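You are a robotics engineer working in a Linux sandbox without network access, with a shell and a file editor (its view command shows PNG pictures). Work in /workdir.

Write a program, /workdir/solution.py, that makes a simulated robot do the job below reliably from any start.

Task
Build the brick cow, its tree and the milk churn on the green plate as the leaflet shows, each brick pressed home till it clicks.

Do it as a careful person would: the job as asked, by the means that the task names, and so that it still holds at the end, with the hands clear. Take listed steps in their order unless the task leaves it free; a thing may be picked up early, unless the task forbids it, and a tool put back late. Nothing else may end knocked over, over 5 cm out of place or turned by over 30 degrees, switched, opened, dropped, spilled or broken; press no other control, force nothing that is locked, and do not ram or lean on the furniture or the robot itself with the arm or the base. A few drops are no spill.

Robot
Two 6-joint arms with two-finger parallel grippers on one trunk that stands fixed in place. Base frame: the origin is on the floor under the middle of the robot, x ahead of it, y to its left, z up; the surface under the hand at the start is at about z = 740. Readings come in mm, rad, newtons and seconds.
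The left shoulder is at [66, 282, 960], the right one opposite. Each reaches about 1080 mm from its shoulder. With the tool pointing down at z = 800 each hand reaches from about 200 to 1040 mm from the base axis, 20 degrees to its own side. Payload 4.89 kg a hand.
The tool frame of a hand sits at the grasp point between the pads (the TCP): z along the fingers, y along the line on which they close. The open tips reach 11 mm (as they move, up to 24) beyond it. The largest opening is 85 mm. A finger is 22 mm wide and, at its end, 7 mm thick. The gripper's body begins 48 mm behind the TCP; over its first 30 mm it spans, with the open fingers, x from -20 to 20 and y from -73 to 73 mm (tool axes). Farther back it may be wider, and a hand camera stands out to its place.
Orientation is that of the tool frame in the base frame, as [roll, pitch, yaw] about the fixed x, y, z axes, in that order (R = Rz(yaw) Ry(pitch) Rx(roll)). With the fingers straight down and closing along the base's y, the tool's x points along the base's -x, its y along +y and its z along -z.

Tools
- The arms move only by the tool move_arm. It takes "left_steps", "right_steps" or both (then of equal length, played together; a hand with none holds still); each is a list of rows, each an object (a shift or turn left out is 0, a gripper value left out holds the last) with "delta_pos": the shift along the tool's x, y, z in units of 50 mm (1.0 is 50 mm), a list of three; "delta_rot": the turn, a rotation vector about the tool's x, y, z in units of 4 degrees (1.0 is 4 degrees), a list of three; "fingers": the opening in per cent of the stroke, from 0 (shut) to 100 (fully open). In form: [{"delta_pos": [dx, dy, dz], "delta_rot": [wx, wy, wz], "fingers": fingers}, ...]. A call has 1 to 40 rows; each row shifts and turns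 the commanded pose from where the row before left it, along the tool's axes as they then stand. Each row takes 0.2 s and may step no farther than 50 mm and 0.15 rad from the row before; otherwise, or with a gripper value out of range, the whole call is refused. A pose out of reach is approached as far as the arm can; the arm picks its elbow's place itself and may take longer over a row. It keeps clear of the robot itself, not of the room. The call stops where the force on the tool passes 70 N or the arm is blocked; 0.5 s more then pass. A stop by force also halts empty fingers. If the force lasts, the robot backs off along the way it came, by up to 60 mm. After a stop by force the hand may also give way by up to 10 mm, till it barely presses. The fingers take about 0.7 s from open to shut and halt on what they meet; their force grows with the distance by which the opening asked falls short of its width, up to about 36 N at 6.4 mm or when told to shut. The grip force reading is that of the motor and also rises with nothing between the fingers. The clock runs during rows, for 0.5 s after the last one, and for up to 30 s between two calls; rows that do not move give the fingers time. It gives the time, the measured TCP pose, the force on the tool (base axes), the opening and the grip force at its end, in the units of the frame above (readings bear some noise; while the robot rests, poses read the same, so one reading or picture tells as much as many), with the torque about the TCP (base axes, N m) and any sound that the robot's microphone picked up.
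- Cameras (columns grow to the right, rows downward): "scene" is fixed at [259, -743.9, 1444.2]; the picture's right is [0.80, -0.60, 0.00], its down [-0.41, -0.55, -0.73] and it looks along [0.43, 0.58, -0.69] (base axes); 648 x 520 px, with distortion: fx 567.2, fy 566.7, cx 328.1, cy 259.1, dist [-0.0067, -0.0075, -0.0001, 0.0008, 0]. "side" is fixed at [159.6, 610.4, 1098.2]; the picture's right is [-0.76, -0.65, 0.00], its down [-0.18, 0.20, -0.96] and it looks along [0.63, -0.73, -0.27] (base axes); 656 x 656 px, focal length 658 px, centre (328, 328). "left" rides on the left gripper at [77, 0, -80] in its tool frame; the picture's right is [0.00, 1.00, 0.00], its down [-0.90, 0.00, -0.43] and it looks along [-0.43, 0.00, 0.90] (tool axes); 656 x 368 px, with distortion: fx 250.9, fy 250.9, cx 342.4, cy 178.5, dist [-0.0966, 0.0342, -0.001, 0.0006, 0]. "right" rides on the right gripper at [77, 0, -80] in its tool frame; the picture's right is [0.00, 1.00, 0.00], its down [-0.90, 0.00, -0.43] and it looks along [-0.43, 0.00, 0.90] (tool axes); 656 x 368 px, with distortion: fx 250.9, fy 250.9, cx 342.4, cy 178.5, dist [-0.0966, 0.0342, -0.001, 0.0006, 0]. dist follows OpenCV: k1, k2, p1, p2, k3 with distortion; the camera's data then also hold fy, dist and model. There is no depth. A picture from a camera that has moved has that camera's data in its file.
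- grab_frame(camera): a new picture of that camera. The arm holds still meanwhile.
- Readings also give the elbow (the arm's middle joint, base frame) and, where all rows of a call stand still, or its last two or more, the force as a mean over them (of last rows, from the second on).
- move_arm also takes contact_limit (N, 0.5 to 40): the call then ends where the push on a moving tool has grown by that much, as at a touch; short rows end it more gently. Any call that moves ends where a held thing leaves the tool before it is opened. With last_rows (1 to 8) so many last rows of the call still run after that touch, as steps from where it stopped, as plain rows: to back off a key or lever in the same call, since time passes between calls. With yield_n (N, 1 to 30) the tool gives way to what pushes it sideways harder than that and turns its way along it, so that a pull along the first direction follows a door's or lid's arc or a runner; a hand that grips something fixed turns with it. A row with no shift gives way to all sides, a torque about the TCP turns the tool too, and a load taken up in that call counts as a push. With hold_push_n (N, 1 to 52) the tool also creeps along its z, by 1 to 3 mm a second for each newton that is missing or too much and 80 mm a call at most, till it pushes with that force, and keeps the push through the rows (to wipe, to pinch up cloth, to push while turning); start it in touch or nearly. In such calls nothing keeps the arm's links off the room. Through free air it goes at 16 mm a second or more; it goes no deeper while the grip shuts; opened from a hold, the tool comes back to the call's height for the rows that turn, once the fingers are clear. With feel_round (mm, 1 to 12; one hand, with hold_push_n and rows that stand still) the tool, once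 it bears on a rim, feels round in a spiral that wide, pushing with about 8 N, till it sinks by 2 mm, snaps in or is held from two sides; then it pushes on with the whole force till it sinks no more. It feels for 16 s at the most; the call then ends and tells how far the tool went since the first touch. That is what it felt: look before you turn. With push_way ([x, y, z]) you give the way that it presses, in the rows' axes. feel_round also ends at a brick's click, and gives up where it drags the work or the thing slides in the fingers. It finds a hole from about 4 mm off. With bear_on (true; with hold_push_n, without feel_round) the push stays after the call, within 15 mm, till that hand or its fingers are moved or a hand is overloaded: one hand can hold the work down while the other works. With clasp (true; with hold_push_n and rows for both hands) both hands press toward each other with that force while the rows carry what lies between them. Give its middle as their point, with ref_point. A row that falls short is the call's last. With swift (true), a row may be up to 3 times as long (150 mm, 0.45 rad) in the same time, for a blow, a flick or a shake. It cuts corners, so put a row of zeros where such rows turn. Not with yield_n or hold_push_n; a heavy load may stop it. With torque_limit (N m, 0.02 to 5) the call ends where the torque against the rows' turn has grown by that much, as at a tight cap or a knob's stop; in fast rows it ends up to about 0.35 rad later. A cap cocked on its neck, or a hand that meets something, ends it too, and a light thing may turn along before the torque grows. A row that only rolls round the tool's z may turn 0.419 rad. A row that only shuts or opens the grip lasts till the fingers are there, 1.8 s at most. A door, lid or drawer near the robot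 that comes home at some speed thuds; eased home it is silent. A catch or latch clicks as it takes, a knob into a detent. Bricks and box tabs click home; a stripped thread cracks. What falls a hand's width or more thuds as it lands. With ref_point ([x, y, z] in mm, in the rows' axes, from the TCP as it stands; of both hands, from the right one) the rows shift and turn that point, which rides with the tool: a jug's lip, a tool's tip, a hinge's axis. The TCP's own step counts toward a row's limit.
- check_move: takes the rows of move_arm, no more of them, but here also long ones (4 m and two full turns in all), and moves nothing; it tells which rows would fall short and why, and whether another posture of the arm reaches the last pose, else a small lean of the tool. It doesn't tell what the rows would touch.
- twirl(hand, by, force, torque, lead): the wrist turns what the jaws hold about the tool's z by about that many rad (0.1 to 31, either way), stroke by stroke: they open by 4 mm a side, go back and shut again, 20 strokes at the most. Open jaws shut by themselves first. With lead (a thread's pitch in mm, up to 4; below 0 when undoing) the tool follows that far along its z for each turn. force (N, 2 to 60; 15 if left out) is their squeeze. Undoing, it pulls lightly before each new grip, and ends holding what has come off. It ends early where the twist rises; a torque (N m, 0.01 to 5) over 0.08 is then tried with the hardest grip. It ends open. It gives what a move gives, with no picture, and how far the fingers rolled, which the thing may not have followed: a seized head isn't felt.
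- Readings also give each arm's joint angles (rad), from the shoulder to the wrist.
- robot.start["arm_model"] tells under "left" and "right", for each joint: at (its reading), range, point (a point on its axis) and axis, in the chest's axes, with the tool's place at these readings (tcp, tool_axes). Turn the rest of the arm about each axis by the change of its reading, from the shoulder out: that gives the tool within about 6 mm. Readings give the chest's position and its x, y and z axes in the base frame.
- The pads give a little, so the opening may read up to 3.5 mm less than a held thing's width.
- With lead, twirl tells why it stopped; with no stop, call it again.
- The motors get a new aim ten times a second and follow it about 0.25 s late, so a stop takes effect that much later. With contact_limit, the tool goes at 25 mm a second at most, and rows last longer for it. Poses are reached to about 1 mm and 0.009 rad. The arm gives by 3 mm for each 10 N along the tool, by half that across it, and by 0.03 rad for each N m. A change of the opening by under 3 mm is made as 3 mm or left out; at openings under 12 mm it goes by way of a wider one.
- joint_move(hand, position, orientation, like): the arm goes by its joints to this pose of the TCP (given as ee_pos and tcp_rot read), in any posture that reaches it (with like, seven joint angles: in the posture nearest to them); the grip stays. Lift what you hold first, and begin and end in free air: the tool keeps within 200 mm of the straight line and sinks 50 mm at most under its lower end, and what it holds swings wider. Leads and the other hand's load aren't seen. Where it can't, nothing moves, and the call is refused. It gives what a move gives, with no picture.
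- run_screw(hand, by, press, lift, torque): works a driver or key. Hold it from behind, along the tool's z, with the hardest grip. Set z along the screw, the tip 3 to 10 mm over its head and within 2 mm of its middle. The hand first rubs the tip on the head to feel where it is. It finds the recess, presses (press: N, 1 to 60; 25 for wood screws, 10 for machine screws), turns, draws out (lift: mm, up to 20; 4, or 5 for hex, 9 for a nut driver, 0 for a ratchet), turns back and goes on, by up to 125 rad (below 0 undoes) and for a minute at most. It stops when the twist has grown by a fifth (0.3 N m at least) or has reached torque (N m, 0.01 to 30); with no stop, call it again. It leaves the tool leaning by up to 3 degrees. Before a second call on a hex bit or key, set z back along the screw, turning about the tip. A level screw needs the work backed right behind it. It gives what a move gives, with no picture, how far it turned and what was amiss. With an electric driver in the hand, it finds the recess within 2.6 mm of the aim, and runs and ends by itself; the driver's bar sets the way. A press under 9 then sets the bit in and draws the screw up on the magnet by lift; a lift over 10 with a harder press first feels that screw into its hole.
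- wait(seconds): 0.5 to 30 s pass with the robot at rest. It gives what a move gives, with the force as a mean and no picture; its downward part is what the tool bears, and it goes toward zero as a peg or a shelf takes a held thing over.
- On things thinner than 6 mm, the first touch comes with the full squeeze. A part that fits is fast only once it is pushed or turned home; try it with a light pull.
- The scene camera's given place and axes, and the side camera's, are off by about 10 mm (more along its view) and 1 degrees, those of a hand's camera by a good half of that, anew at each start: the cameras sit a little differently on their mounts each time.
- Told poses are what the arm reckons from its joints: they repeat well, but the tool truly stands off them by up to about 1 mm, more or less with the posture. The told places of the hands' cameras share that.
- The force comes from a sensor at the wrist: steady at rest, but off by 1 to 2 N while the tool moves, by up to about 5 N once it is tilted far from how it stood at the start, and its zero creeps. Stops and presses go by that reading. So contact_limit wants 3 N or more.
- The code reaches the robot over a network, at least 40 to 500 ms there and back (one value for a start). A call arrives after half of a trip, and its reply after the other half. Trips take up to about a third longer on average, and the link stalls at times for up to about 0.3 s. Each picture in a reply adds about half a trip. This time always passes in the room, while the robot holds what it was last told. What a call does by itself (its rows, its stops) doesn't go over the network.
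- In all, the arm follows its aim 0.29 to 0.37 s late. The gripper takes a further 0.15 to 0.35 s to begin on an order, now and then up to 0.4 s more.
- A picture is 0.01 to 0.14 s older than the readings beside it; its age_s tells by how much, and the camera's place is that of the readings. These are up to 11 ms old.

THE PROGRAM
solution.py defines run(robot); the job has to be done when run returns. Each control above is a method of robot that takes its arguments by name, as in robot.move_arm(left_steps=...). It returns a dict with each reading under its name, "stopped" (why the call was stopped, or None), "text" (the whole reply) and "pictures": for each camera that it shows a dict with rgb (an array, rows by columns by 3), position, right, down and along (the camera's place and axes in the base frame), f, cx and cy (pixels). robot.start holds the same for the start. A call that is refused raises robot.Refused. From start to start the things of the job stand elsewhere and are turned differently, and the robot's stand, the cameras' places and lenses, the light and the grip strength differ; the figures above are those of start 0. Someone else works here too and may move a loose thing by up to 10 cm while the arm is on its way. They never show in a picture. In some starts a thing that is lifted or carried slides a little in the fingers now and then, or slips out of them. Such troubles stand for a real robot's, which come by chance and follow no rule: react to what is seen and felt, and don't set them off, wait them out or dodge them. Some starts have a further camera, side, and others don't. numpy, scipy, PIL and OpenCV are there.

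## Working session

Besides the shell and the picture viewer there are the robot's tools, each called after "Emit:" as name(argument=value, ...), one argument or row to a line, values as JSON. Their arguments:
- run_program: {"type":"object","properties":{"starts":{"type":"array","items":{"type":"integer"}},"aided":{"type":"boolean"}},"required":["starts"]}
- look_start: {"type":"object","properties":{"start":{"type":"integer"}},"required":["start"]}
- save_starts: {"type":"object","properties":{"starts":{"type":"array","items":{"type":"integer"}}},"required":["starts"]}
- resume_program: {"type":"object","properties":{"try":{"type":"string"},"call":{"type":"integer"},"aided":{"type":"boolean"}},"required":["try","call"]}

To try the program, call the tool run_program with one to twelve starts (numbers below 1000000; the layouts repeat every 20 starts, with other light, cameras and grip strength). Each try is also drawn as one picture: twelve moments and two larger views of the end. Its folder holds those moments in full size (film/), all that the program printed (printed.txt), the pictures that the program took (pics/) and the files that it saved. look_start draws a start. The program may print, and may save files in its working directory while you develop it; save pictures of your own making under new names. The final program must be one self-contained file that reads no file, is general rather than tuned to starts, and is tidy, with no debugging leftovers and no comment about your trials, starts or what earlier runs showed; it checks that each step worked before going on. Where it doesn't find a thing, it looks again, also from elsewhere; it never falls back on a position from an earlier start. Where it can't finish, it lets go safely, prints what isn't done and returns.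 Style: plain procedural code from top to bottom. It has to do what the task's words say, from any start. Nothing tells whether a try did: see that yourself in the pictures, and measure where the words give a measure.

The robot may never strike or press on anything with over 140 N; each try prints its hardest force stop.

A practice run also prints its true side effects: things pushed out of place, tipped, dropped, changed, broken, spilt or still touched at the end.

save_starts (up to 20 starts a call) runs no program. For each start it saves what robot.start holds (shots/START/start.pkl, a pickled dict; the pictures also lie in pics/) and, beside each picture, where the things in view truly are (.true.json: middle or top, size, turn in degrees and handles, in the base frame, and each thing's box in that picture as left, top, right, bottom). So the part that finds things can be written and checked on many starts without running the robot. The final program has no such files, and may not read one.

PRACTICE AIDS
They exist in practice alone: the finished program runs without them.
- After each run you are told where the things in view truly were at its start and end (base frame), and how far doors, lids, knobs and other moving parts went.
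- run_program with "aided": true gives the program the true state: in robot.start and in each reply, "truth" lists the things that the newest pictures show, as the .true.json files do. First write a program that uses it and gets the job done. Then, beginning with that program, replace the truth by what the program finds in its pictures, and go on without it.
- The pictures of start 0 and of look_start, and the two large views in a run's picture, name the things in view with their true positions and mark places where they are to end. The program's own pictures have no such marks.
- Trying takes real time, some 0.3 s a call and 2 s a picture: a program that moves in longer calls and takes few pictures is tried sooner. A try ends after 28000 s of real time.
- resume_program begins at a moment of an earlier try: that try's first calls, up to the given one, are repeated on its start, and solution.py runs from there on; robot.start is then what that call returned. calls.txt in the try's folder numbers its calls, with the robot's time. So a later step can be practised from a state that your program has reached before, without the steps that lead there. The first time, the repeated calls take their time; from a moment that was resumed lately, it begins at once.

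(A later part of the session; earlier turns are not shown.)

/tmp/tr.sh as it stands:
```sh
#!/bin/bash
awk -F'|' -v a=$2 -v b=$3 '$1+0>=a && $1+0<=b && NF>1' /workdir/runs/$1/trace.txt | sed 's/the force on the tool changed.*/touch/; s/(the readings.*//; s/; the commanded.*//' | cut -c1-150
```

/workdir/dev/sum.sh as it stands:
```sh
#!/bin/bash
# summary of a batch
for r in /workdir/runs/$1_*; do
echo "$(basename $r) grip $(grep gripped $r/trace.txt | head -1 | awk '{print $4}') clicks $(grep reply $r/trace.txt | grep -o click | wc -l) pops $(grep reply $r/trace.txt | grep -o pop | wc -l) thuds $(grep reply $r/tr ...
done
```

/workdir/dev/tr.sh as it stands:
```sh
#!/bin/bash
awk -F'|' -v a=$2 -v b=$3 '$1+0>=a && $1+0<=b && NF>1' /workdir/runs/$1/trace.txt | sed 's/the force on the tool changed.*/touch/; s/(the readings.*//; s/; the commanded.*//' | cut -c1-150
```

Emit:
run_program(
  starts=[200,201,202,203,204,205,206,207,208,209,210,211],
)

```text
start 200: the program ran to its end; ended at 984 s after 576 calls; force stops 0; side effects: none; picture: runs/034_start200/film.png
truly, at the start (base frame, mm): green base plate middle [662.0, -115.0, 745.0], turned 34.0 degrees; black two-by-two brick middle [726.0, 323.0, 752.0], turned -10.0 degrees; black two-by-two brick middle [663.0, -407.0, 752.0], turned -46.0 degrees; white two-by-two brick middle [694.0, -485.0, 752.0], turned 137.0 degrees; white two-by-two brick middle [917.0, 186.0, 752.0], turned 135.0 degrees; white two-by-six brick middle [937.0, 48.0, 752.0], turned 92.0 degrees; brown two-by-two brick middle [727.0, 46.0, 752.0], turned 88.0 degrees; white two-by-two brick middle [590.0, 152.0, 752.0], turned -167.0 degrees; brown two-by-three brick middle [675.0, 220.0, 752.0],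 turned 168.0 degrees; white two-by-four building plate middle [803.0, 44.0, 745.0], turned -130.0 degrees; red two-by-three brick middle [637.0, 55.0, 752.0], turned 40.0 degrees; white two-by-four brick middle [661.0, -342.0, 752.0], turned -171.0 degrees; brown two-by-four brick middle [829.0, 184.0, 752.0], turned 179.0 degrees; pink two-by-two sloped brick middle [626.0, -562.0, 752.0], turned 172.0 degrees; yellow round brick middle [570.0, -513.0, 752.0], turned 98.0 degrees; yellow round brick middle [720.0, -266.0, 752.0], turned 82.0 degrees
truly, at the end (base frame, mm): green base plate middle [661.0, -119.0, 745.0], turned 33.0 degrees; black two-by-two brick middle [657.0, -83.0, 758.0], turned -57.0 degrees; black two-by-two brick middle [711.0, -48.0, 758.0], turned 33.0 degrees; white two-by-two brick middle [657.0, -83.0, 777.0], turned -147.0 degrees; white two-by-two brick middle [684.0, -66.0, 816.0], turned -147.0 degrees; white two-by-six brick middle [684.0, -66.0, 797.0], turned -147.0 degrees; brown two-by-two brick middle [711.0, -48.0, 816.0], turned 33.0 degrees; white two-by-two brick middle [711.0, -48.0, 777.0], turned 123.0 degrees; brown two-by-three brick middle [651.0, -88.0, 816.0], turned -147.0 degrees; white two-by-four building plate middle [698.0, -57.0, 829.0], turned -147.0 degrees; red two-by-three brick middle [651.0, -88.0, 835.0], turned 33.0 degrees; white two-by-four brick middle [644.0, -92.0, 854.0], turned -147.0 degrees; brown two-by-four brick middle [658.0, -83.0, 873.0], turned 123.0 degrees; pink two-by-two sloped brick middle [631.0, -101.0, 873.0], turned -147.0 degrees; yellow round brick middle [664.0, -108.0, 893.0], turned 119.0 degrees; yellow round brick middle [638.0, -68.0, 893.0], turned 116.0 degrees
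444|745 !dropped grey round
444|745 !search [831.10 -70.10]
456|758 !voted grey round [836.00 -2.00 751.62] 5.27
468|780 !lying grey round [836.00 -2.00 755.62] 9.30 misfit 8.04 centre [835.20 -5.44 753.45] up [-0.56 -0.82 -0.09] x [-0.21 0.04 0.98]
468|780 !righting left width 31.78 approach [0.28 0.41 -0.87] release [0.14 -0.69 -0.71] up [0.07 -0.34 0.94] at [841.33 3.39 745.11]
The cow, the tree and the churn are built.
calls 577 real s 603

start 201: the program ran to its end; ended at 943 s after 576 calls; force stops 0; side effects: none; picture: runs/034_start201/film.png
truly, at the start (base frame, mm): green base plate middle [757.0, -238.0, 745.0], turned -7.0 degrees; black two-by-two brick middle [842.0, 183.0, 752.0], turned 177.0 degrees; black two-by-two brick middle [734.0, -591.0, 752.0], turned -116.0 degrees; white two-by-two brick middle [608.0, -173.0, 752.0], turned 91.0 degrees; white two-by-two brick middle [547.0, 126.0, 752.0], turned -177.0 degrees; white two-by-six brick middle [687.0, 190.0, 752.0], turned -93.0 degrees; brown two-by-two brick middle [566.0, 208.0, 752.0], turned 122.0 degrees; white two-by-two brick middle [819.0, 81.0, 752.0], turned -118.0 degrees; brown two-by-three brick middle [541.0, -53.0, 752.0], turned -41.0 degrees; white two-by-four building plate middle [523.0, -156.0, 745.0], turned -87.0 degrees; red two-by-three brick middle [694.0, 42.0, 752.0], turned -20.0 degrees; white two-by-four brick middle [538.0, -470.0, 752.0], turned -89.0 degrees; brown two-by-four brick middle [615.0, 382.0, 752.0], turned -73.0 degrees; pink two-by-two sloped brick middle [516.0, -378.0, 752.0], turned -147.0 degrees; yellow round brick middle [717.0, -347.0, 752.0], turned 152.0 degrees; yellow round brick middle [683.0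, -365.0, 752.0], turned 88.0 degrees
truly, at the end (base frame, mm): green base plate middle [759.0, -239.0, 745.0], turned -8.0 degrees; black two-by-two brick middle [779.0, -210.0, 758.0], turned 172.0 degrees; black two-by-two brick middle [842.0, -218.0, 758.0], turned -98.0 degrees; white two-by-two brick middle [842.0, -218.0, 777.0], turned 82.0 degrees; white two-by-two brick middle [779.0, -210.0, 777.0], turned 172.0 degrees; white two-by-six brick middle [811.0, -214.0, 796.0], turned 172.0 degrees; brown two-by-two brick middle [843.0, -218.0, 816.0], turned 82.0 degrees; white two-by-two brick middle [811.0, -214.0, 816.0], turned 172.0 degrees; brown two-by-three brick middle [771.0, -208.0, 816.0], turned -8.0 degrees; white two-by-four building plate middle [827.0, -216.0, 829.0], turned 172.0 degrees; red two-by-three brick middle [771.0, -208.0, 835.0], turned -8.0 degrees; white two-by-four brick middle [763.0, -207.0, 854.0], turned -8.0 degrees; brown two-by-four brick middle [779.0, -209.0, 873.0], turned 82.0 degrees; pink two-by-two sloped brick middle [748.0, -205.0, 873.0], turned 172.0 degrees; yellow round brick middle [768.0, -232.0, 893.0], turned -173.0 degrees; yellow round brick middle [774.0, -184.0, 892.0], turned 123.0 degrees
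313|501 !no click white 2x4 plate
339|539 !put back white 2x4
The cow, the tree and the churn are built.
calls 577 real s 588

start 202: the program ran to its end; ended at 957 s after 578 calls; force stops 0; side effects: none; picture: runs/034_start202/film.png
truly, at the start (base frame, mm): green base plate middle [739.0, -240.0, 745.0], turned 5.0 degrees; black two-by-two brick middle [533.0, -205.0, 752.0], turned 116.0 degrees; black two-by-two brick middle [473.0, -107.0, 752.0], turned 135.0 degrees; white two-by-two brick middle [772.0, -89.0, 752.0], turned 75.0 degrees; white two-by-two brick middle [703.0, -8.0, 752.0], turned 46.0 degrees; white two-by-six brick middle [592.0, 134.0, 752.0], turned 64.0 degrees; brown two-by-two brick middle [650.0, 281.0, 752.0], turned -30.0 degrees; white two-by-two brick middle [501.0, 333.0, 752.0], turned -142.0 degrees; brown two-by-three brick middle [488.0, 50.0, 752.0], turned 133.0 degrees; white two-by-four building plate middle [572.0, -90.0, 745.0], turned 139.0 degrees; red two-by-three brick middle [670.0, -125.0, 752.0], turned 93.0 degrees; white two-by-four brick middle [577.0, -576.0, 752.0], turned 67.0 degrees; brown two-by-four brick middle [775.0, 191.0, 752.0], turned 127.0 degrees; pink two-by-two sloped brick middle [521.0, -280.0, 752.0], turned -26.0 degrees; yellow round brick middle [497.0, -366.0, 752.0], turned 156.0 degrees; yellow round brick middle [748.0, -612.0, 752.0], turned -85.0 degrees
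truly, at the end (base frame, mm): green base plate middle [737.0, -241.0, 745.0], turned 4.0 degrees; black two-by-two brick middle [815.0, -203.0, 758.0], turned 94.0 degrees; black two-by-two brick middle [751.0, -208.0, 758.0], turned 94.0 degrees; white two-by-two brick middle [751.0, -208.0, 777.0], turned 94.0 degrees; white two-by-two brick middle [815.0, -203.0, 777.0], turned 4.0 degrees; white two-by-six brick middle [783.0, -206.0, 797.0], turned 4.0 degrees; brown two-by-two brick middle [815.0, -204.0, 816.0], turned 4.0 degrees; white two-by-two brick middle [783.0, -206.0, 816.0], turned 94.0 degrees; brown two-by-three brick middle [743.0, -208.0, 816.0], turned -176.0 degrees; white two-by-four building plate middle [799.0, -205.0, 829.0], turned -176.0 degrees; red two-by-three brick middle [743.0, -208.0, 835.0], turned 4.0 degrees; white two-by-four brick middle [735.0, -209.0, 854.0], turned -176.0 degrees; brown two-by-four brick middle [751.0, -208.0, 873.0], turned 94.0 degrees; pink two-by-two sloped brick middle [719.0, -210.0, 873.0], turned -176.0 degrees; yellow round brick middle [745.0, -232.0, 893.0], turned 161.0 degrees; yellow round brick middle [742.0, -185.0, 893.0], turned -50.0 degrees
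81|112 !voted black 2x2 [476.00 -106.00 743.60] 4.62
93|153 !standing black 2x2 black 2x2 [473.00 -107.00]
398|648 !no click brown 2x4
The cow, the tree and the churn are built.
calls 579 real s 591

start 203: the program ran to its end; ended at 844 s after 540 calls; force stops 0; side effects: none; picture: runs/034_start203/film.png
truly, at the start (base frame, mm): green base plate middle [762.0, -158.0, 745.0], turned -93.0 degrees; black two-by-two brick middle [646.0, -135.0, 752.0], turned -118.0 degrees; black two-by-two brick middle [642.0, -304.0, 752.0], turned 130.0 degrees; white two-by-two brick middle [878.0, -377.0, 752.0], turned 23.0 degrees; white two-by-two brick middle [816.0, 83.0, 752.0], turned -141.0 degrees; white two-by-six brick middle [871.0, 302.0, 752.0], turned -167.0 degrees; brown two-by-two brick middle [892.0, 137.0, 752.0], turned 177.0 degrees; white two-by-two brick middle [922.0, 47.0, 752.0], turned -25.0 degrees; brown two-by-three brick middle [635.0, 47.0, 752.0], turned 73.0 degrees; white two-by-four building plate middle [631.0, 157.0, 745.0], turned -54.0 degrees; red two-by-three brick middle [731.0, 14.0, 752.0], turned -2.0 degrees; white two-by-four brick middle [828.0, -577.0, 752.0], turned 51.0 degrees; brown two-by-four brick middle [734.0, 316.0, 752.0], turned 74.0 degrees; pink two-by-two sloped brick middle [625.0, -230.0, 752.0], turned 80.0 degrees; yellow round brick middle [891.0, -326.0, 752.0], turned -152.0 degrees; yellow round brick middle [731.0, -575.0, 752.0], turned 155.0 degrees
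truly, at the end (base frame, mm): green base plate middle [761.0, -157.0, 745.0], turned -93.0 degrees; black two-by-two brick middle [731.0, -139.0, 758.0], turned -94.0 degrees; black two-by-two brick middle [734.0, -75.0, 758.0], turned 86.0 degrees; white two-by-two brick middle [734.0, -75.0, 777.0], turned -4.0 degrees; white two-by-two brick middle [731.0, -139.0, 777.0], turned 176.0 degrees; white two-by-six brick middle [733.0, -107.0, 797.0], turned 87.0 degrees; brown two-by-two brick middle [735.0, -75.0, 816.0], turned 176.0 degrees; white two-by-two brick middle [733.0, -107.0, 816.0], turned -93.0 degrees; brown two-by-three brick middle [730.0, -147.0, 816.0], turned 87.0 degrees; white two-by-four building plate middle [734.0, -91.0, 829.0], turned -94.0 degrees; red two-by-three brick middle [730.0, -147.0, 835.0], turned -93.0 degrees; white two-by-four brick middle [730.0, -155.0, 854.0], turned 87.0 degrees; brown two-by-four brick middle [731.0, -140.0, 873.0], turned -3.0 degrees; pink two-by-two sloped brick middle [729.0, -171.0, 873.0], turned -93.0 degrees; yellow round brick middle [755.0, -149.0, 892.0], turned -147.0 degrees; yellow round brick middle [707.0, -146.0, 893.0], turned -179.0 degrees
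157|233 !search [816.00 83.00]
The cow, the tree and the churn are built.
calls 541 real s 548

start 204: the program ran to its end; ended at 8484 s after 4486 calls; force stops 0; side effects: cow on the floor; cow on the floor; cow on the floor; picture: runs/034_start204/film.png
truly, at the start (base frame, mm): green base plate middle [558.0, -151.0, 745.0], turned -89.0 degrees; black two-by-two brick middle [698.0, -210.0, 752.0], turned 148.0 degrees; black two-by-two brick middle [451.0, -384.0, 752.0], turned -39.0 degrees; white two-by-two brick middle [427.0, -81.0, 752.0], turned 155.0 degrees; white two-by-two brick middle [675.0, -148.0, 752.0], turned -173.0 degrees; white two-by-six brick middle [495.0, 224.0, 752.0], turned 81.0 degrees; brown two-by-two brick middle [684.0, -11.0, 752.0], turned -132.0 degrees; white two-by-two brick middle [630.0, 69.0, 752.0], turned -178.0 degrees; brown two-by-three brick middle [693.0, 216.0, 752.0], turned -9.0 degrees; white two-by-four building plate middle [435.0, 388.0, 745.0], turned -142.0 degrees; red two-by-three brick middle [485.0, 47.0, 752.0], turned 178.0 degrees; white two-by-four brick middle [631.0, -324.0, 752.0], turned -10.0 degrees; brown two-by-four brick middle [518.0, 350.0, 752.0], turned 118.0 degrees; pink two-by-two sloped brick middle [599.0, -465.0, 752.0], turned 134.0 degrees; yellow round brick middle [531.0, -295.0, 752.0], turned 142.0 degrees; yellow round brick middle [589.0, -592.0, 752.0], turned 85.0 degrees
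truly, at the end (base frame, mm): green base plate middle [-546.0, 198.0, 5.0], turned 114.0 degrees; black two-by-two brick middle [513.0, 56.0, 790.0], turned -46.0 degrees; black two-by-two brick middle [-607.0, 257.0, 19.0], turned -156.0 degrees; white two-by-two brick middle [290.0, -184.0, 12.0], turned -156.0 degrees; white two-by-two brick middle [524.0, 173.0, 752.0], turned -93.0 degrees; white two-by-six brick middle [507.0, 416.0, 752.0], turned 90.0 degrees; brown two-by-two brick middle [744.0, 10.0, 752.0], turned -81.0 degrees; white two-by-two brick middle [513.0, 56.0, 771.0], turned -46.0 degrees; brown two-by-three brick middle [693.0, 215.0, 752.0], turned -9.0 degrees; white two-by-four building plate middle [436.0, 388.0, 745.0], turned -142.0 degrees; red two-by-three brick middle [598.0, 155.0, 752.0], turned -139.0 degrees; white two-by-four brick middle [647.0, -334.0, 752.0], turned -4.0 degrees; brown two-by-four brick middle [550.0, 364.0, 752.0], turned 97.0 degrees; pink two-by-two sloped brick middle [599.0, -465.0, 752.0], turned 134.0 degrees; yellow round brick middle [543.0, -323.0, 752.0], turned 96.0 degrees; yellow round brick middle [589.0, -592.0, 752.0], turned 85.0 degrees
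ite 2x6 [544.00 30.00 759.63] 4.66
4149|7855 !lying white 2x6 [544.00 26.00 763.63] 9.80 misfit 11.28 centre [520.98 50.01 756.08] up [-0.71 -0.70 0.08] x [0.70 -0.71 0.05]
4149|7855 !righting right width 23.70 approach [0.45 -0.54 -0.71] release [-0.49 0.51 -0.71] up [-0.72 -0.70 -0.00] at [520.64 66.32 788.20]
4172|7906 !voted white 2x6 [512.00 58.00 743.63] 1.17
4184|7930 !lying white 2x6 [504.00 62.00 775.63] 0.04 misfit 14.47 centre [510.51 62.44 790.94] up [-0.70 -0.71 0.10] x [-0.09 0.24 0.97]
4184|7930 !voted white 2x4 plate [512.00 58.00 743.63] 1.17
4196|7957 !lying white 2x4 plate [504.00 62.00 775.63] 0.05 misfit 15.11 centre [509.27 65.69 769.23] up [-0.48 0.85 -0.20] x [-0.16 0.13 0.98]
4196|7957 !voted grey round [512.00 58.00 743.63] 1.17
4208|7984 !lying grey round [504.00 62.00 775.63] 0.09 misfit 21.29 centre [508.91 60.10 760.62] up [0.16 -0.22 -0.96] x [0.81 0.58 0.00]
4259|8056 !voted white 2x6 [1076.00 -486.00 779.63] 5.07
4272|8088 !lying white 2x6 [1060.00 -482.00 815.63] 2.20 misfit 111.72 centre [1001.03 -434.43 830.25] up [-0.64 0.66 0.39] x [0.28 -0.28 0.92]
4272|8088 !voted white 2x4 plate [1076.00 -486.00 779.63] 5.07
4284|8117 !lying white 2x4 plate [1060.00 -482.00 815.63] 2.23 misfit 67.08 centre [570.31 -173.71 749.24] up [0.18 -0.04 0.98] x [-0.98 0.06 0.18]
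4284|8117 !voted grey round [1076.00 -486.00 779.63] 5.07
4296|8146 !lying grey round [1060.00 -482.00 815.63] 2.03 misfit 80.18 centre [248.34 82.42 757.55] up [-0.01 0.04 1.00] x [0.63 0.78 -0.02]
4347|8218 !voted white 2x6 [508.00 58.00 755.63] 4.41
4359|8249 !lying white 2x6 [504.00 66.00 775.63] 0.40 misfit 16.23 centre [508.39 55.51 792.81] up [-0.74 -0.67 -0.03] x [-0.10 0.06 0.99]
4359|8249 !voted white 2x4 plate [508.00 58.00 755.63] 4.41
4371|8277 !lying white 2x4 plate [504.00 66.00 775.63] 0.40 misfit 14.42 centre [509.88 58.10 778.48] up [0.79 -0.60 -0.13] x [0.08 -0.11 0.99]
4371|8277 !voted grey round [508.00 58.00 755.63] 4.41
4383|8305 !lying grey round [504.00 66.00 775.63] 0.32 misfit 25.09 centre [505.95 60.85 764.91] up [0.12 -0.10 -0.99] x [0.95 0.30 0.08]
4392|8333 !put back white 2x2
4472|8456 !firm up {'click': 12, 'pop': 10} 1
4485|8481 !firm up {'click': 12, 'pop': 10} 1
Not done: white 2x2, white 2x6, brown 2x2, white 2x2, brown 2x3, red 2x3, white 2x4 plate, white 2x4, brown 2x4, pink slope, yellow round, yellow round, brown round, grey round, brown round, lime 4x4 plate, lime 2x2, a joint that has not clicked home
calls 4487 real s 3666

start 205: the program ran to its end; ended at 972 s after 597 calls; force stops 0; side effects: none; picture: runs/034_start205/film.png
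truly, at the start (base frame, mm): green base plate middle [845.0, -119.0, 745.0], turned -117.0 degrees; black two-by-two brick middle [707.0, -11.0, 752.0], turned 95.0 degrees; black two-by-two brick middle [820.0, -315.0, 752.0], turned 153.0 degrees; white two-by-two brick middle [757.0, -601.0, 752.0], turned -29.0 degrees; white two-by-two brick middle [672.0, 285.0, 752.0], turned -172.0 degrees; white two-by-six brick middle [960.0, 198.0, 752.0], turned -4.0 degrees; brown two-by-two brick middle [758.0, 78.0, 752.0], turned -80.0 degrees; white two-by-two brick middle [815.0, 126.0, 752.0], turned -14.0 degrees; brown two-by-three brick middle [817.0, 245.0, 752.0], turned 65.0 degrees; white two-by-four building plate middle [836.0, 378.0, 745.0], turned 107.0 degrees; red two-by-three brick middle [894.0, 92.0, 752.0], turned 53.0 degrees; white two-by-four brick middle [742.0, -305.0, 752.0], turned 5.0 degrees; brown two-by-four brick middle [646.0, 111.0, 752.0], turned -33.0 degrees; pink two-by-two sloped brick middle [888.0, -270.0, 752.0], turned -111.0 degrees; yellow round brick middle [674.0, -456.0, 752.0], turned -172.0 degrees; yellow round brick middle [723.0, -460.0, 752.0], turned -91.0 degrees
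truly, at the end (base frame, mm): green base plate middle [847.0, -119.0, 745.0], turned -118.0 degrees; black two-by-two brick middle [856.0, -33.0, 758.0], turned 62.0 degrees; black two-by-two brick middle [826.0, -90.0, 758.0], turned 152.0 degrees; white two-by-two brick middle [856.0, -33.0, 777.0], turned -28.0 degrees; white two-by-two brick middle [841.0, -61.0, 816.0], turned -117.0 degrees; white two-by-six brick middle [841.0, -61.0, 797.0], turned 62.0 degrees; brown two-by-two brick middle [856.0, -33.0, 816.0], turned -28.0 degrees; white two-by-two brick middle [826.0, -90.0, 777.0], turned -28.0 degrees; brown two-by-three brick middle [823.0, -97.0, 816.0], turned 63.0 degrees; white two-by-four building plate middle [849.0, -47.0, 829.0], turned -118.0 degrees; red two-by-three brick middle [823.0, -97.0, 835.0], turned 63.0 degrees; white two-by-four brick middle [819.0, -104.0, 854.0], turned 62.0 degrees; brown two-by-four brick middle [827.0, -90.0, 873.0], turned -27.0 degrees; pink two-by-two sloped brick middle [812.0, -118.0, 874.0], turned -118.0 degrees; yellow round brick middle [802.0, -86.0, 893.0], turned -109.0 degrees; yellow round brick middle [844.0, -108.0, 893.0], turned -88.0 degrees
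222|333 !no click white 2x6
The cow, the tree and the churn are built.
calls 598 real s 581

start 206: the program ran to its end; ended at 1014 s after 620 calls; force stops 0; side effects: none; picture: runs/034_start206/film.png
truly, at the start (base frame, mm): green base plate middle [580.0, -152.0, 745.0], turned -89.0 degrees; black two-by-two brick middle [603.0, 363.0, 752.0], turned 40.0 degrees; black two-by-two brick middle [688.0, -230.0, 752.0], turned 75.0 degrees; white two-by-two brick middle [423.0, -235.0, 752.0], turned -179.0 degrees; white two-by-two brick middle [577.0, 49.0, 752.0], turned -60.0 degrees; white two-by-six brick middle [667.0, 229.0, 752.0], turned 3.0 degrees; brown two-by-two brick middle [603.0, -15.0, 752.0], turned -138.0 degrees; white two-by-two brick middle [503.0, 214.0, 752.0], turned -2.0 degrees; brown two-by-three brick middle [505.0, 116.0, 752.0], turned 12.0 degrees; white two-by-four building plate middle [456.0, 320.0, 745.0], turned -83.0 degrees; red two-by-three brick middle [502.0, -14.0, 752.0], turned -98.0 degrees; white two-by-four brick middle [471.0, -382.0, 752.0], turned 27.0 degrees; brown two-by-four brick middle [417.0, -69.0, 752.0], turned -85.0 degrees; pink two-by-two sloped brick middle [512.0, -535.0, 752.0], turned 122.0 degrees; yellow round brick middle [683.0, -316.0, 752.0], turned 174.0 degrees; yellow round brick middle [429.0, -137.0, 752.0], turned 32.0 degrees
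truly, at the end (base frame, mm): green base plate middle [580.0, -154.0, 745.0], turned -89.0 degrees; black two-by-two brick middle [612.0, -169.0, 758.0], turned 1.0 degrees; black two-by-two brick middle [613.0, -233.0, 758.0], turned 91.0 degrees; white two-by-two brick middle [613.0, -201.0, 816.0], turned -179.0 degrees; white two-by-two brick middle [612.0, -169.0, 777.0], turned 1.0 degrees; white two-by-six brick middle [613.0, -201.0, 797.0], turned -89.0 degrees; brown two-by-two brick middle [614.0, -233.0, 816.0], turned -89.0 degrees; white two-by-two brick middle [613.0, -233.0, 777.0], turned 1.0 degrees; brown two-by-three brick middle [612.0, -161.0, 816.0], turned -89.0 degrees; white two-by-four building plate middle [613.0, -217.0, 829.0], turned -89.0 degrees; red two-by-three brick middle [612.0, -161.0, 835.0], turned -89.0 degrees; white two-by-four brick middle [612.0, -153.0, 854.0], turned 91.0 degrees; brown two-by-four brick middle [612.0, -169.0, 873.0], turned -179.0 degrees; pink two-by-two sloped brick middle [612.0, -137.0, 873.0], turned 91.0 degrees; yellow round brick middle [636.0, -160.0, 893.0], turned 172.0 degrees; yellow round brick middle [588.0, -161.0, 893.0], turned 33.0 degrees
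110|182 !put back black 2x2
153|259 !dropped white 2x2
155|260 !search [653.00 -231.40]
168|278 !voted white 2x2 [1092.00 -414.00 776.03] 0.41
The cow, the tree and the churn are built.
calls 621 real s 611

start 207: the program ran to its end; ended at 974 s after 604 calls; force stops 0; side effects: none; picture: runs/034_start207/film.png
truly, at the start (base frame, mm): green base plate middle [665.0, -219.0, 745.0], turned -3.0 degrees; black two-by-two brick middle [463.0, 161.0, 752.0], turned 127.0 degrees; black two-by-two brick middle [488.0, -367.0, 752.0], turned 114.0 degrees; white two-by-two brick middle [507.0, -89.0, 752.0], turned 5.0 degrees; white two-by-two brick middle [661.0, 305.0, 752.0], turned 28.0 degrees; white two-by-six brick middle [530.0, 105.0, 752.0], turned 72.0 degrees; brown two-by-two brick middle [695.0, 7.0, 752.0], turned -15.0 degrees; white two-by-two brick middle [632.0, -4.0, 752.0], turned 49.0 degrees; brown two-by-three brick middle [498.0, 231.0, 752.0], turned 114.0 degrees; white two-by-four building plate middle [737.0, 208.0, 745.0], turned 19.0 degrees; red two-by-three brick middle [567.0, -44.0, 752.0], turned 99.0 degrees; white two-by-four brick middle [594.0, -391.0, 752.0], turned -102.0 degrees; brown two-by-four brick middle [577.0, 331.0, 752.0], turned 110.0 degrees; pink two-by-two sloped brick middle [572.0, -495.0, 752.0], turned 127.0 degrees; yellow round brick middle [478.0, -476.0, 752.0], turned 147.0 degrees; yellow round brick middle [485.0, -563.0, 752.0], turned -120.0 degrees
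truly, at the end (base frame, mm): green base plate middle [664.0, -217.0, 745.0], turned -4.0 degrees; black two-by-two brick middle [746.0, -190.0, 758.0], turned 86.0 degrees; black two-by-two brick middle [683.0, -186.0, 758.0], turned 86.0 degrees; white two-by-two brick middle [746.0, -190.0, 777.0], turned -4.0 degrees; white two-by-two brick middle [715.0, -188.0, 816.0], turned -4.0 degrees; white two-by-six brick middle [715.0, -188.0, 797.0], turned -4.0 degrees; brown two-by-two brick middle [747.0, -190.0, 816.0], turned -4.0 degrees; white two-by-two brick middle [683.0, -186.0, 777.0], turned -4.0 degrees; brown two-by-three brick middle [675.0, -185.0, 816.0], turned 176.0 degrees; white two-by-four building plate middle [731.0, -189.0, 829.0], turned -4.0 degrees; red two-by-three brick middle [675.0, -185.0, 835.0], turned 176.0 degrees; white two-by-four brick middle [667.0, -185.0, 854.0], turned -4.0 degrees; brown two-by-four brick middle [683.0, -186.0, 873.0], turned 86.0 degrees; pink two-by-two sloped brick middle [651.0, -183.0, 873.0], turned 176.0 degrees; yellow round brick middle [676.0, -161.0, 893.0], turned -157.0 degrees; yellow round brick middle [673.0, -209.0, 893.0], turned -94.0 degrees
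418|670 !dropped brown round
421|673 !search [593.90 -242.10]
434|686 !voted brown round [588.00 -198.00 763.53] 3.57
446|709 !lying brown round [588.00 -198.00 763.53] 8.42 misfit 13.86 centre [586.88 -196.26 762.87] up [-0.60 -0.79 0.10] x [-0.10 0.20 0.98]
446|709 !righting left width 31.77 approach [0.43 0.56 -0.71] release [-0.43 -0.56 -0.71] up [0.06 0.08 0.99] at [491.05 -121.87 741.13]
470|758 !plate found [665.00 -217.00 739.53 0.00 0.00 176.20]
The cow, the tree and the churn are built.
calls 605 real s 611

start 208: the program ran to its end; ended at 993 s after 560 calls; force stops 0; side effects: none; picture: runs/034_start208/film.png
truly, at the start (base frame, mm): green base plate middle [708.0, -101.0, 745.0], turned -89.0 degrees; black two-by-two brick middle [590.0, -64.0, 752.0], turned -22.0 degrees; black two-by-two brick middle [713.0, -523.0, 752.0], turned -150.0 degrees; white two-by-two brick middle [819.0, -261.0, 752.0], turned -73.0 degrees; white two-by-two brick middle [901.0, 234.0, 752.0], turned 46.0 degrees; white two-by-six brick middle [840.0, -131.0, 752.0], turned -116.0 degrees; brown two-by-two brick middle [834.0, 16.0, 752.0], turned -17.0 degrees; white two-by-two brick middle [696.0, 253.0, 752.0], turned -92.0 degrees; brown two-by-three brick middle [613.0, 328.0, 752.0], turned -170.0 degrees; white two-by-four building plate middle [853.0, 95.0, 745.0], turned 103.0 degrees; red two-by-three brick middle [697.0, 82.0, 752.0], turned 6.0 degrees; white two-by-four brick middle [615.0, -462.0, 752.0], turned 29.0 degrees; brown two-by-four brick middle [628.0, 153.0, 752.0], turned -81.0 degrees; pink two-by-two sloped brick middle [844.0, -386.0, 752.0], turned 28.0 degrees; yellow round brick middle [727.0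, -262.0, 752.0], turned -174.0 degrees; yellow round brick middle [814.0, -207.0, 752.0], turned 150.0 degrees
truly, at the end (base frame, mm): green base plate middle [709.0, -98.0, 745.0], turned -90.0 degrees; black two-by-two brick middle [677.0, -82.0, 758.0], turned 0.0 degrees; black two-by-two brick middle [676.0, -18.0, 758.0], turned -90.0 degrees; white two-by-two brick middle [676.0, -18.0, 777.0], turned -90.0 degrees; white two-by-two brick middle [677.0, -50.0, 816.0], turned 0.0 degrees; white two-by-six brick middle [677.0, -50.0, 797.0], turned -90.0 degrees; brown two-by-two brick middle [676.0, -18.0, 816.0], turned 0.0 degrees; white two-by-two brick middle [677.0, -82.0, 777.0], turned -90.0 degrees; brown two-by-three brick middle [677.0, -90.0, 816.0], turned 90.0 degrees; white two-by-four building plate middle [677.0, -34.0, 829.0], turned 90.0 degrees; red two-by-three brick middle [677.0, -90.0, 835.0], turned -90.0 degrees; white two-by-four brick middle [677.0, -99.0, 854.0], turned 90.0 degrees; brown two-by-four brick middle [677.0, -83.0, 873.0], turned -180.0 degrees; pink two-by-two sloped brick middle [677.0, -114.0, 873.0], turned -90.0 degrees; yellow round brick middle [701.0, -90.0, 892.0], turned 170.0 degrees; yellow round brick middle [653.0, -91.0, 893.0], turned 138.0 degrees
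141|247 !dropped white 2x2
143|248 !search [714.80 -21.40]
284|494 !put back brown 2x3
The cow, the tree and the churn are built.
calls 561 real s 582

start 209: the program ran to its end; ended at 881 s after 548 calls; force stops 0; side effects: none; picture: runs/034_start209/film.png
truly, at the start (base frame, mm): green base plate middle [600.0, -33.0, 745.0], turned -165.0 degrees; black two-by-two brick middle [658.0, 100.0, 752.0], turned -71.0 degrees; black two-by-two brick middle [758.0, -1.0, 752.0], turned -51.0 degrees; white two-by-two brick middle [562.0, -165.0, 752.0], turned -118.0 degrees; white two-by-two brick middle [820.0, 433.0, 752.0], turned -102.0 degrees; white two-by-six brick middle [835.0, -72.0, 752.0], turned 178.0 degrees; brown two-by-two brick middle [628.0, 166.0, 752.0], turned -76.0 degrees; white two-by-two brick middle [550.0, 485.0, 752.0], turned 165.0 degrees; brown two-by-three brick middle [576.0, 101.0, 752.0], turned -169.0 degrees; white two-by-four building plate middle [881.0, 139.0, 745.0], turned -29.0 degrees; red two-by-three brick middle [754.0, 134.0, 752.0], turned 47.0 degrees; white two-by-four brick middle [582.0, -264.0, 752.0], turned 101.0 degrees; brown two-by-four brick middle [733.0, 401.0, 752.0], turned 17.0 degrees; pink two-by-two sloped brick middle [691.0, -287.0, 752.0], turned -69.0 degrees; yellow round brick middle [522.0, -221.0, 752.0], turned 38.0 degrees; yellow round brick middle [532.0, -277.0, 752.0], turned -78.0 degrees
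truly, at the end (base frame, mm): green base plate middle [601.0, -35.0, 745.0], turned -165.0 degrees; black two-by-two brick middle [670.0, 16.0, 758.0], turned -76.0 degrees; black two-by-two brick middle [608.0, 0.0, 758.0], turned -76.0 degrees; white two-by-two brick middle [670.0, 16.0, 777.0], turned -76.0 degrees; white two-by-two brick middle [608.0, 0.0, 777.0], turned -76.0 degrees; white two-by-six brick middle [639.0, 8.0, 797.0], turned -166.0 degrees; brown two-by-two brick middle [670.0, 16.0, 816.0], turned -75.0 degrees; white two-by-two brick middle [639.0, 8.0, 816.0], turned -166.0 degrees; brown two-by-three brick middle [600.0, -2.0, 816.0], turned -166.0 degrees; white two-by-four building plate middle [654.0, 12.0, 829.0], turned 14.0 degrees; red two-by-three brick middle [600.0, -2.0, 835.0], turned 14.0 degrees; white two-by-four brick middle [592.0, -3.0, 854.0], turned -165.0 degrees; brown two-by-four brick middle [608.0, 1.0, 873.0], turned -75.0 degrees; pink two-by-two sloped brick middle [577.0, -7.0, 873.0], turned -165.0 degrees; yellow round brick middle [606.0, -24.0, 893.0], turned 49.0 degrees; yellow round brick middle [594.0, 22.0, 892.0], turned -33.0 degrees
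213|334 !search [551.00 485.00]
516|833 !dropped lime 2x2
516|833 !search [720.10 -174.70]
The cow, the tree and the churn are built.
calls 549 real s 581

start 210: the program ran to its end; ended at 770 s after 514 calls; force stops 0; side effects: none; picture: runs/034_start210/film.png
truly, at the start (base frame, mm): green base plate middle [663.0, -253.0, 745.0], turned 97.0 degrees; black two-by-two brick middle [580.0, -87.0, 752.0], turned -60.0 degrees; black two-by-two brick middle [486.0, -287.0, 752.0], turned 171.0 degrees; white two-by-two brick middle [585.0, -543.0, 752.0], turned -138.0 degrees; white two-by-two brick middle [487.0, 153.0, 752.0], turned -136.0 degrees; white two-by-six brick middle [465.0, 41.0, 752.0], turned -9.0 degrees; brown two-by-two brick middle [479.0, -73.0, 752.0], turned 74.0 degrees; white two-by-two brick middle [656.0, -80.0, 752.0], turned 20.0 degrees; brown two-by-three brick middle [590.0, 50.0, 752.0], turned -90.0 degrees; white two-by-four building plate middle [704.0, 203.0, 745.0], turned 127.0 degrees; red two-by-three brick middle [514.0, -164.0, 752.0], turned -174.0 degrees; white two-by-four brick middle [440.0, -547.0, 752.0], turned 80.0 degrees; brown two-by-four brick middle [501.0, 330.0, 752.0], turned -179.0 degrees; pink two-by-two sloped brick middle [567.0, -450.0, 752.0], turned 9.0 degrees; yellow round brick middle [411.0, -294.0, 752.0], turned -4.0 degrees; yellow round brick middle [545.0, -220.0, 752.0], turned 45.0 degrees
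truly, at the end (base frame, mm): green base plate middle [662.0, -253.0, 745.0], turned 97.0 degrees; black two-by-two brick middle [628.0, -241.0, 758.0], turned -83.0 degrees; black two-by-two brick middle [621.0, -177.0, 758.0], turned -173.0 degrees; white two-by-two brick middle [625.0, -209.0, 816.0], turned 7.0 degrees; white two-by-two brick middle [628.0, -241.0, 777.0], turned -173.0 degrees; white two-by-six brick middle [625.0, -209.0, 797.0], turned 97.0 degrees; brown two-by-two brick middle [621.0, -177.0, 816.0], turned 7.0 degrees; white two-by-two brick middle [621.0, -177.0, 777.0], turned 7.0 degrees; brown two-by-three brick middle [629.0, -249.0, 816.0], turned 97.0 degrees; white two-by-four building plate middle [623.0, -193.0, 829.0], turned 97.0 degrees; red two-by-three brick middle [629.0, -249.0, 835.0], turned 97.0 degrees; white two-by-four brick middle [630.0, -257.0, 854.0], turned 97.0 degrees; brown two-by-four brick middle [629.0, -241.0, 873.0], turned -173.0 degrees; pink two-by-two sloped brick middle [632.0, -273.0, 873.0], turned -83.0 degrees; yellow round brick middle [606.0, -252.0, 893.0], turned 3.0 degrees; yellow round brick middle [653.0, -246.0, 893.0], turned 52.0 degrees
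The cow, the tree and the churn are built.
calls 515 real s 494

start 211: the program ran to its end; ended at 910 s after 526 calls; force stops 0; side effects: none; picture: runs/034_start211/film.png
truly, at the start (base frame, mm): green base plate middle [586.0, -73.0, 745.0], turned -87.0 degrees; black two-by-two brick middle [453.0, -99.0, 752.0], turned -77.0 degrees; black two-by-two brick middle [752.0, 23.0, 752.0], turned -99.0 degrees; white two-by-two brick middle [670.0, -301.0, 752.0], turned 119.0 degrees; white two-by-two brick middle [508.0, 126.0, 752.0], turned -102.0 degrees; white two-by-six brick middle [537.0, 248.0, 752.0], turned -81.0 degrees; brown two-by-two brick middle [551.0, 391.0, 752.0], turned 20.0 degrees; white two-by-two brick middle [488.0, 461.0, 752.0], turned -66.0 degrees; brown two-by-three brick middle [468.0, 239.0, 752.0], turned 143.0 degrees; white two-by-four building plate middle [681.0, 111.0, 745.0], turned 11.0 degrees; red two-by-three brick middle [845.0, 190.0, 752.0], turned -50.0 degrees; white two-by-four brick middle [508.0, -543.0, 752.0], turned 87.0 degrees; brown two-by-four brick middle [815.0, 282.0, 752.0], turned 173.0 degrees; pink two-by-two sloped brick middle [581.0, -352.0, 752.0], turned -74.0 degrees; yellow round brick middle [693.0, -151.0, 752.0], turned 107.0 degrees; yellow round brick middle [714.0, -402.0, 752.0], turned 31.0 degrees
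truly, at the end (base frame, mm): green base plate middle [585.0, -76.0, 745.0], turned -87.0 degrees; black two-by-two brick middle [621.0, -154.0, 758.0], turned -87.0 degrees; black two-by-two brick middle [618.0, -90.0, 758.0], turned -87.0 degrees; white two-by-two brick middle [621.0, -154.0, 777.0], turned 93.0 degrees; white two-by-two brick middle [618.0, -90.0, 777.0], turned -177.0 degrees; white two-by-six brick middle [620.0, -122.0, 797.0], turned -87.0 degrees; brown two-by-two brick middle [621.0, -154.0, 816.0], turned 3.0 degrees; white two-by-two brick middle [620.0, -122.0, 816.0], turned -177.0 degrees; brown two-by-three brick middle [618.0, -82.0, 816.0], turned 93.0 degrees; white two-by-four building plate middle [621.0, -138.0, 829.0], turned -87.0 degrees; red two-by-three brick middle [618.0, -82.0, 835.0], turned -87.0 degrees; white two-by-four brick middle [618.0, -74.0, 854.0], turned -87.0 degrees; brown two-by-four brick middle [619.0, -90.0, 873.0], turned -177.0 degrees; pink two-by-two sloped brick middle [617.0, -58.0, 873.0], turned 93.0 degrees; yellow round brick middle [642.0, -81.0, 893.0], turned 131.0 degrees; yellow round brick middle [595.0, -83.0, 893.0], turned 64.0 degrees
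The cow, the tree and the churn are built.
calls 527 real s 582
```

```bash
cd /workdir; dev/sum.sh 034 | cut -c1-70; dev/tr.sh 034_start204 100 260 | grep -v ' press \|hover\|rim ' | head -90
```

```text
034_start200 grip 42.00 clicks 20 pops 0 thuds 0 t 572|976: 444 droppe
034_start201 grip 21.70 clicks 21 pops 1 thuds 0 t 572|935: 313 no cli
034_start202 grip 21.90 clicks 20 pops 0 thuds 0 t 574|950: 93 standin
034_start203 grip 20.80 clicks 20 pops 0 thuds 0 t 536|835: 
034_start204 grip 44.10 clicks 12 pops 10 thuds 2 t 4485|8481: 169 no 
034_start205 grip 24.10 clicks 20 pops 0 thuds 0 t 593|964: 222 no cli
034_start206 grip 37.50 clicks 21 pops 1 thuds 0 t 616|1005: 110 put b
034_start207 grip 35.90 clicks 20 pops 0 thuds 0 t 600|967: 418 droppe
034_start208 grip 39.60 clicks 20 pops 0 thuds 0 t 556|985: 141 droppe
034_start209 grip 29.70 clicks 20 pops 0 thuds 1 t 544|873: 516 droppe
034_start210 grip 39.90 clicks 20 pops 0 thuds 0 t 510|763: 
034_start211 grip 30.70 clicks 20 pops 0 thuds 0 t 522|902: 
100|177 PLAN 1 black 2x2 right direct 0.43 at [698.00 -211.00] grasp [0.00 0.00 -90.01] tilt 0.00
103|181 sight black 2x2 scan 0.79 fit 0.92 moved [0.80 0.33 -0.39 0.05]
107|188 gripped 31.70 43.70 off [0.22 -0.15 0.13 -0.06 0.10 0.07] seen [0.96 0.01 -0.08] 0.66 free [2.45 -1.35 -0.99]
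110|193 held dx -0.43 [0.00 -0.07] 0.85 free [0.72 0.02 -0.75]
110|193 plate [0.02 0.25 0.04 0.08 0.07 0.02] fit 0.98
110|193 seat [-0.02 0.02 -0.02]
121|210 reply click None
124|215 PLAN 2 white 2x2 right direct 0.32 at [675.00 -148.00] grasp [0.00 0.00 0.00] tilt 0.00
127|218 sight white 2x2 scan 0.91 fit 0.91 moved [0.19 0.40 0.11 0.56]
131|225 gripped 31.70 43.20 off [-0.36 -0.07 0.23 0.02 -0.01 0.04] seen [0.08 -0.02 -0.06] 0.96 free [0.68 -0.34 -1.06]
134|229 held dx -0.00 [-0.01 0.04] 0.85 free [0.72 -0.49 -0.63]
134|229 plate [0.08 0.04 0.07 -0.03 -0.05 0.06] fit 0.97
134|229 seat [-0.02 0.02 0.01]
145|246 reply click None
148|251 PLAN 3 white 2x2 right direct 0.36 at [629.00 69.00] grasp [0.00 0.00 0.00] tilt 0.00
150|253 sight white 2x2 scan 0.85 fit 0.94 moved [0.77 -0.51 -0.00 1.60]
154|260 gripped 31.70 43.70 off [-0.34 -0.29 -0.16 -0.05 -0.12 -0.15] seen [-0.20 0.03 -0.24] 0.96 free [-0.43 0.40 -0.50]
157|266 held dx 0.19 [-0.05 -0.12] 0.83 free [0.21 -0.11 -0.84]
157|266 plate [-0.36 0.02 -0.03 0.13 0.14 0.04] fit 0.98
157|266 seat [-0.09 -0.01 -0.00]
169|285 !no click white 2x2
172|288 plate [0.37 -0.27 0.04 0.01 0.02 0.00] fit 0.91
183|305 !no click from above white 2x2
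183|305 PLAN 3 white 2x2 right direct 0.36 at [589.96 -165.74] grasp [0.00 0.00 0.00] tilt 0.00
185|307 sight white 2x2 scan 0.89 fit 0.89 moved [-0.91 0.16 -0.75 -0.11]
189|314 gripped 31.70 44.10 off [0.30 0.27 -0.00 -0.05 0.18 -0.02] seen [-1.70 -0.12 0.05] 0.84 free [0.98 -2.72 -0.85]
192|318 held dx -0.06 [0.03 0.04] 0.83 free [0.99 -2.73 -0.97]
192|318 plate [-4.61 -0.20 0.42 -0.04 0.03 -1.35] fit 0.25
192|318 !put back white 2x2
194|323 reply None stopped in row 6 (right hand): touch
194|323 set down [0.25 0.80 -29.40 -0.00 -0.00 0.00] [-0.40 0.30 0.00]
197|328 reply None stopped in row 6 (right hand): touch
197|328 set down [0.37 -0.50 -29.30 -0.00 -0.00 0.00] [-0.10 0.30 -0.40]
200|333 reply None stopped in row 6 (right hand): touch
200|333 set down [-0.04 0.30 -29.20 -0.00 -0.00 0.00] [-1.00 0.30 0.50]
215|353 !plate found [688.00 -157.00 739.63 0.00 0.00 90.01]
215|353 stock 1 16 of 17 ['white 2x2']
215|353 !voted white 2x2 [726.00 -171.00 763.63] 5.83
227|378 !standing white 2x2 white 2x2 [720.00 -172.00]
227|378 righting slack 1.20 back 0
227|378 !righting right width 31.80 approach [0.00 0.00 -1.00] release [0.00 0.00 -1.00] up [0.00 0.00 1.00] at [540.00 -170.00 739.63]
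230|388 reached [0.20 0.20 0.61 0.02 0.11 0.32]
231|390 pinched 31.90
231|390 draw out [0.00 0.00 32.00] 10 plain 10
234|397 reply pop stopped in row 5 (right hand): touch
234|397 set down [-0.30 -0.30 -33.59 0.21 0.17 -0.21] [0.20 0.20 0.00]
237|402 reply None stopped in row 5 (right hand): touch
237|402 set down [-0.08 -0.42 -33.37 0.06 0.11 0.00] [0.10 0.40 -0.90]
240|408 reply click, pop stopped in row 6 (right hand): touch
240|408 set down [0.03 0.26 -29.87 -0.23 -0.34 0.11] [-0.60 0.10 -0.70]
```

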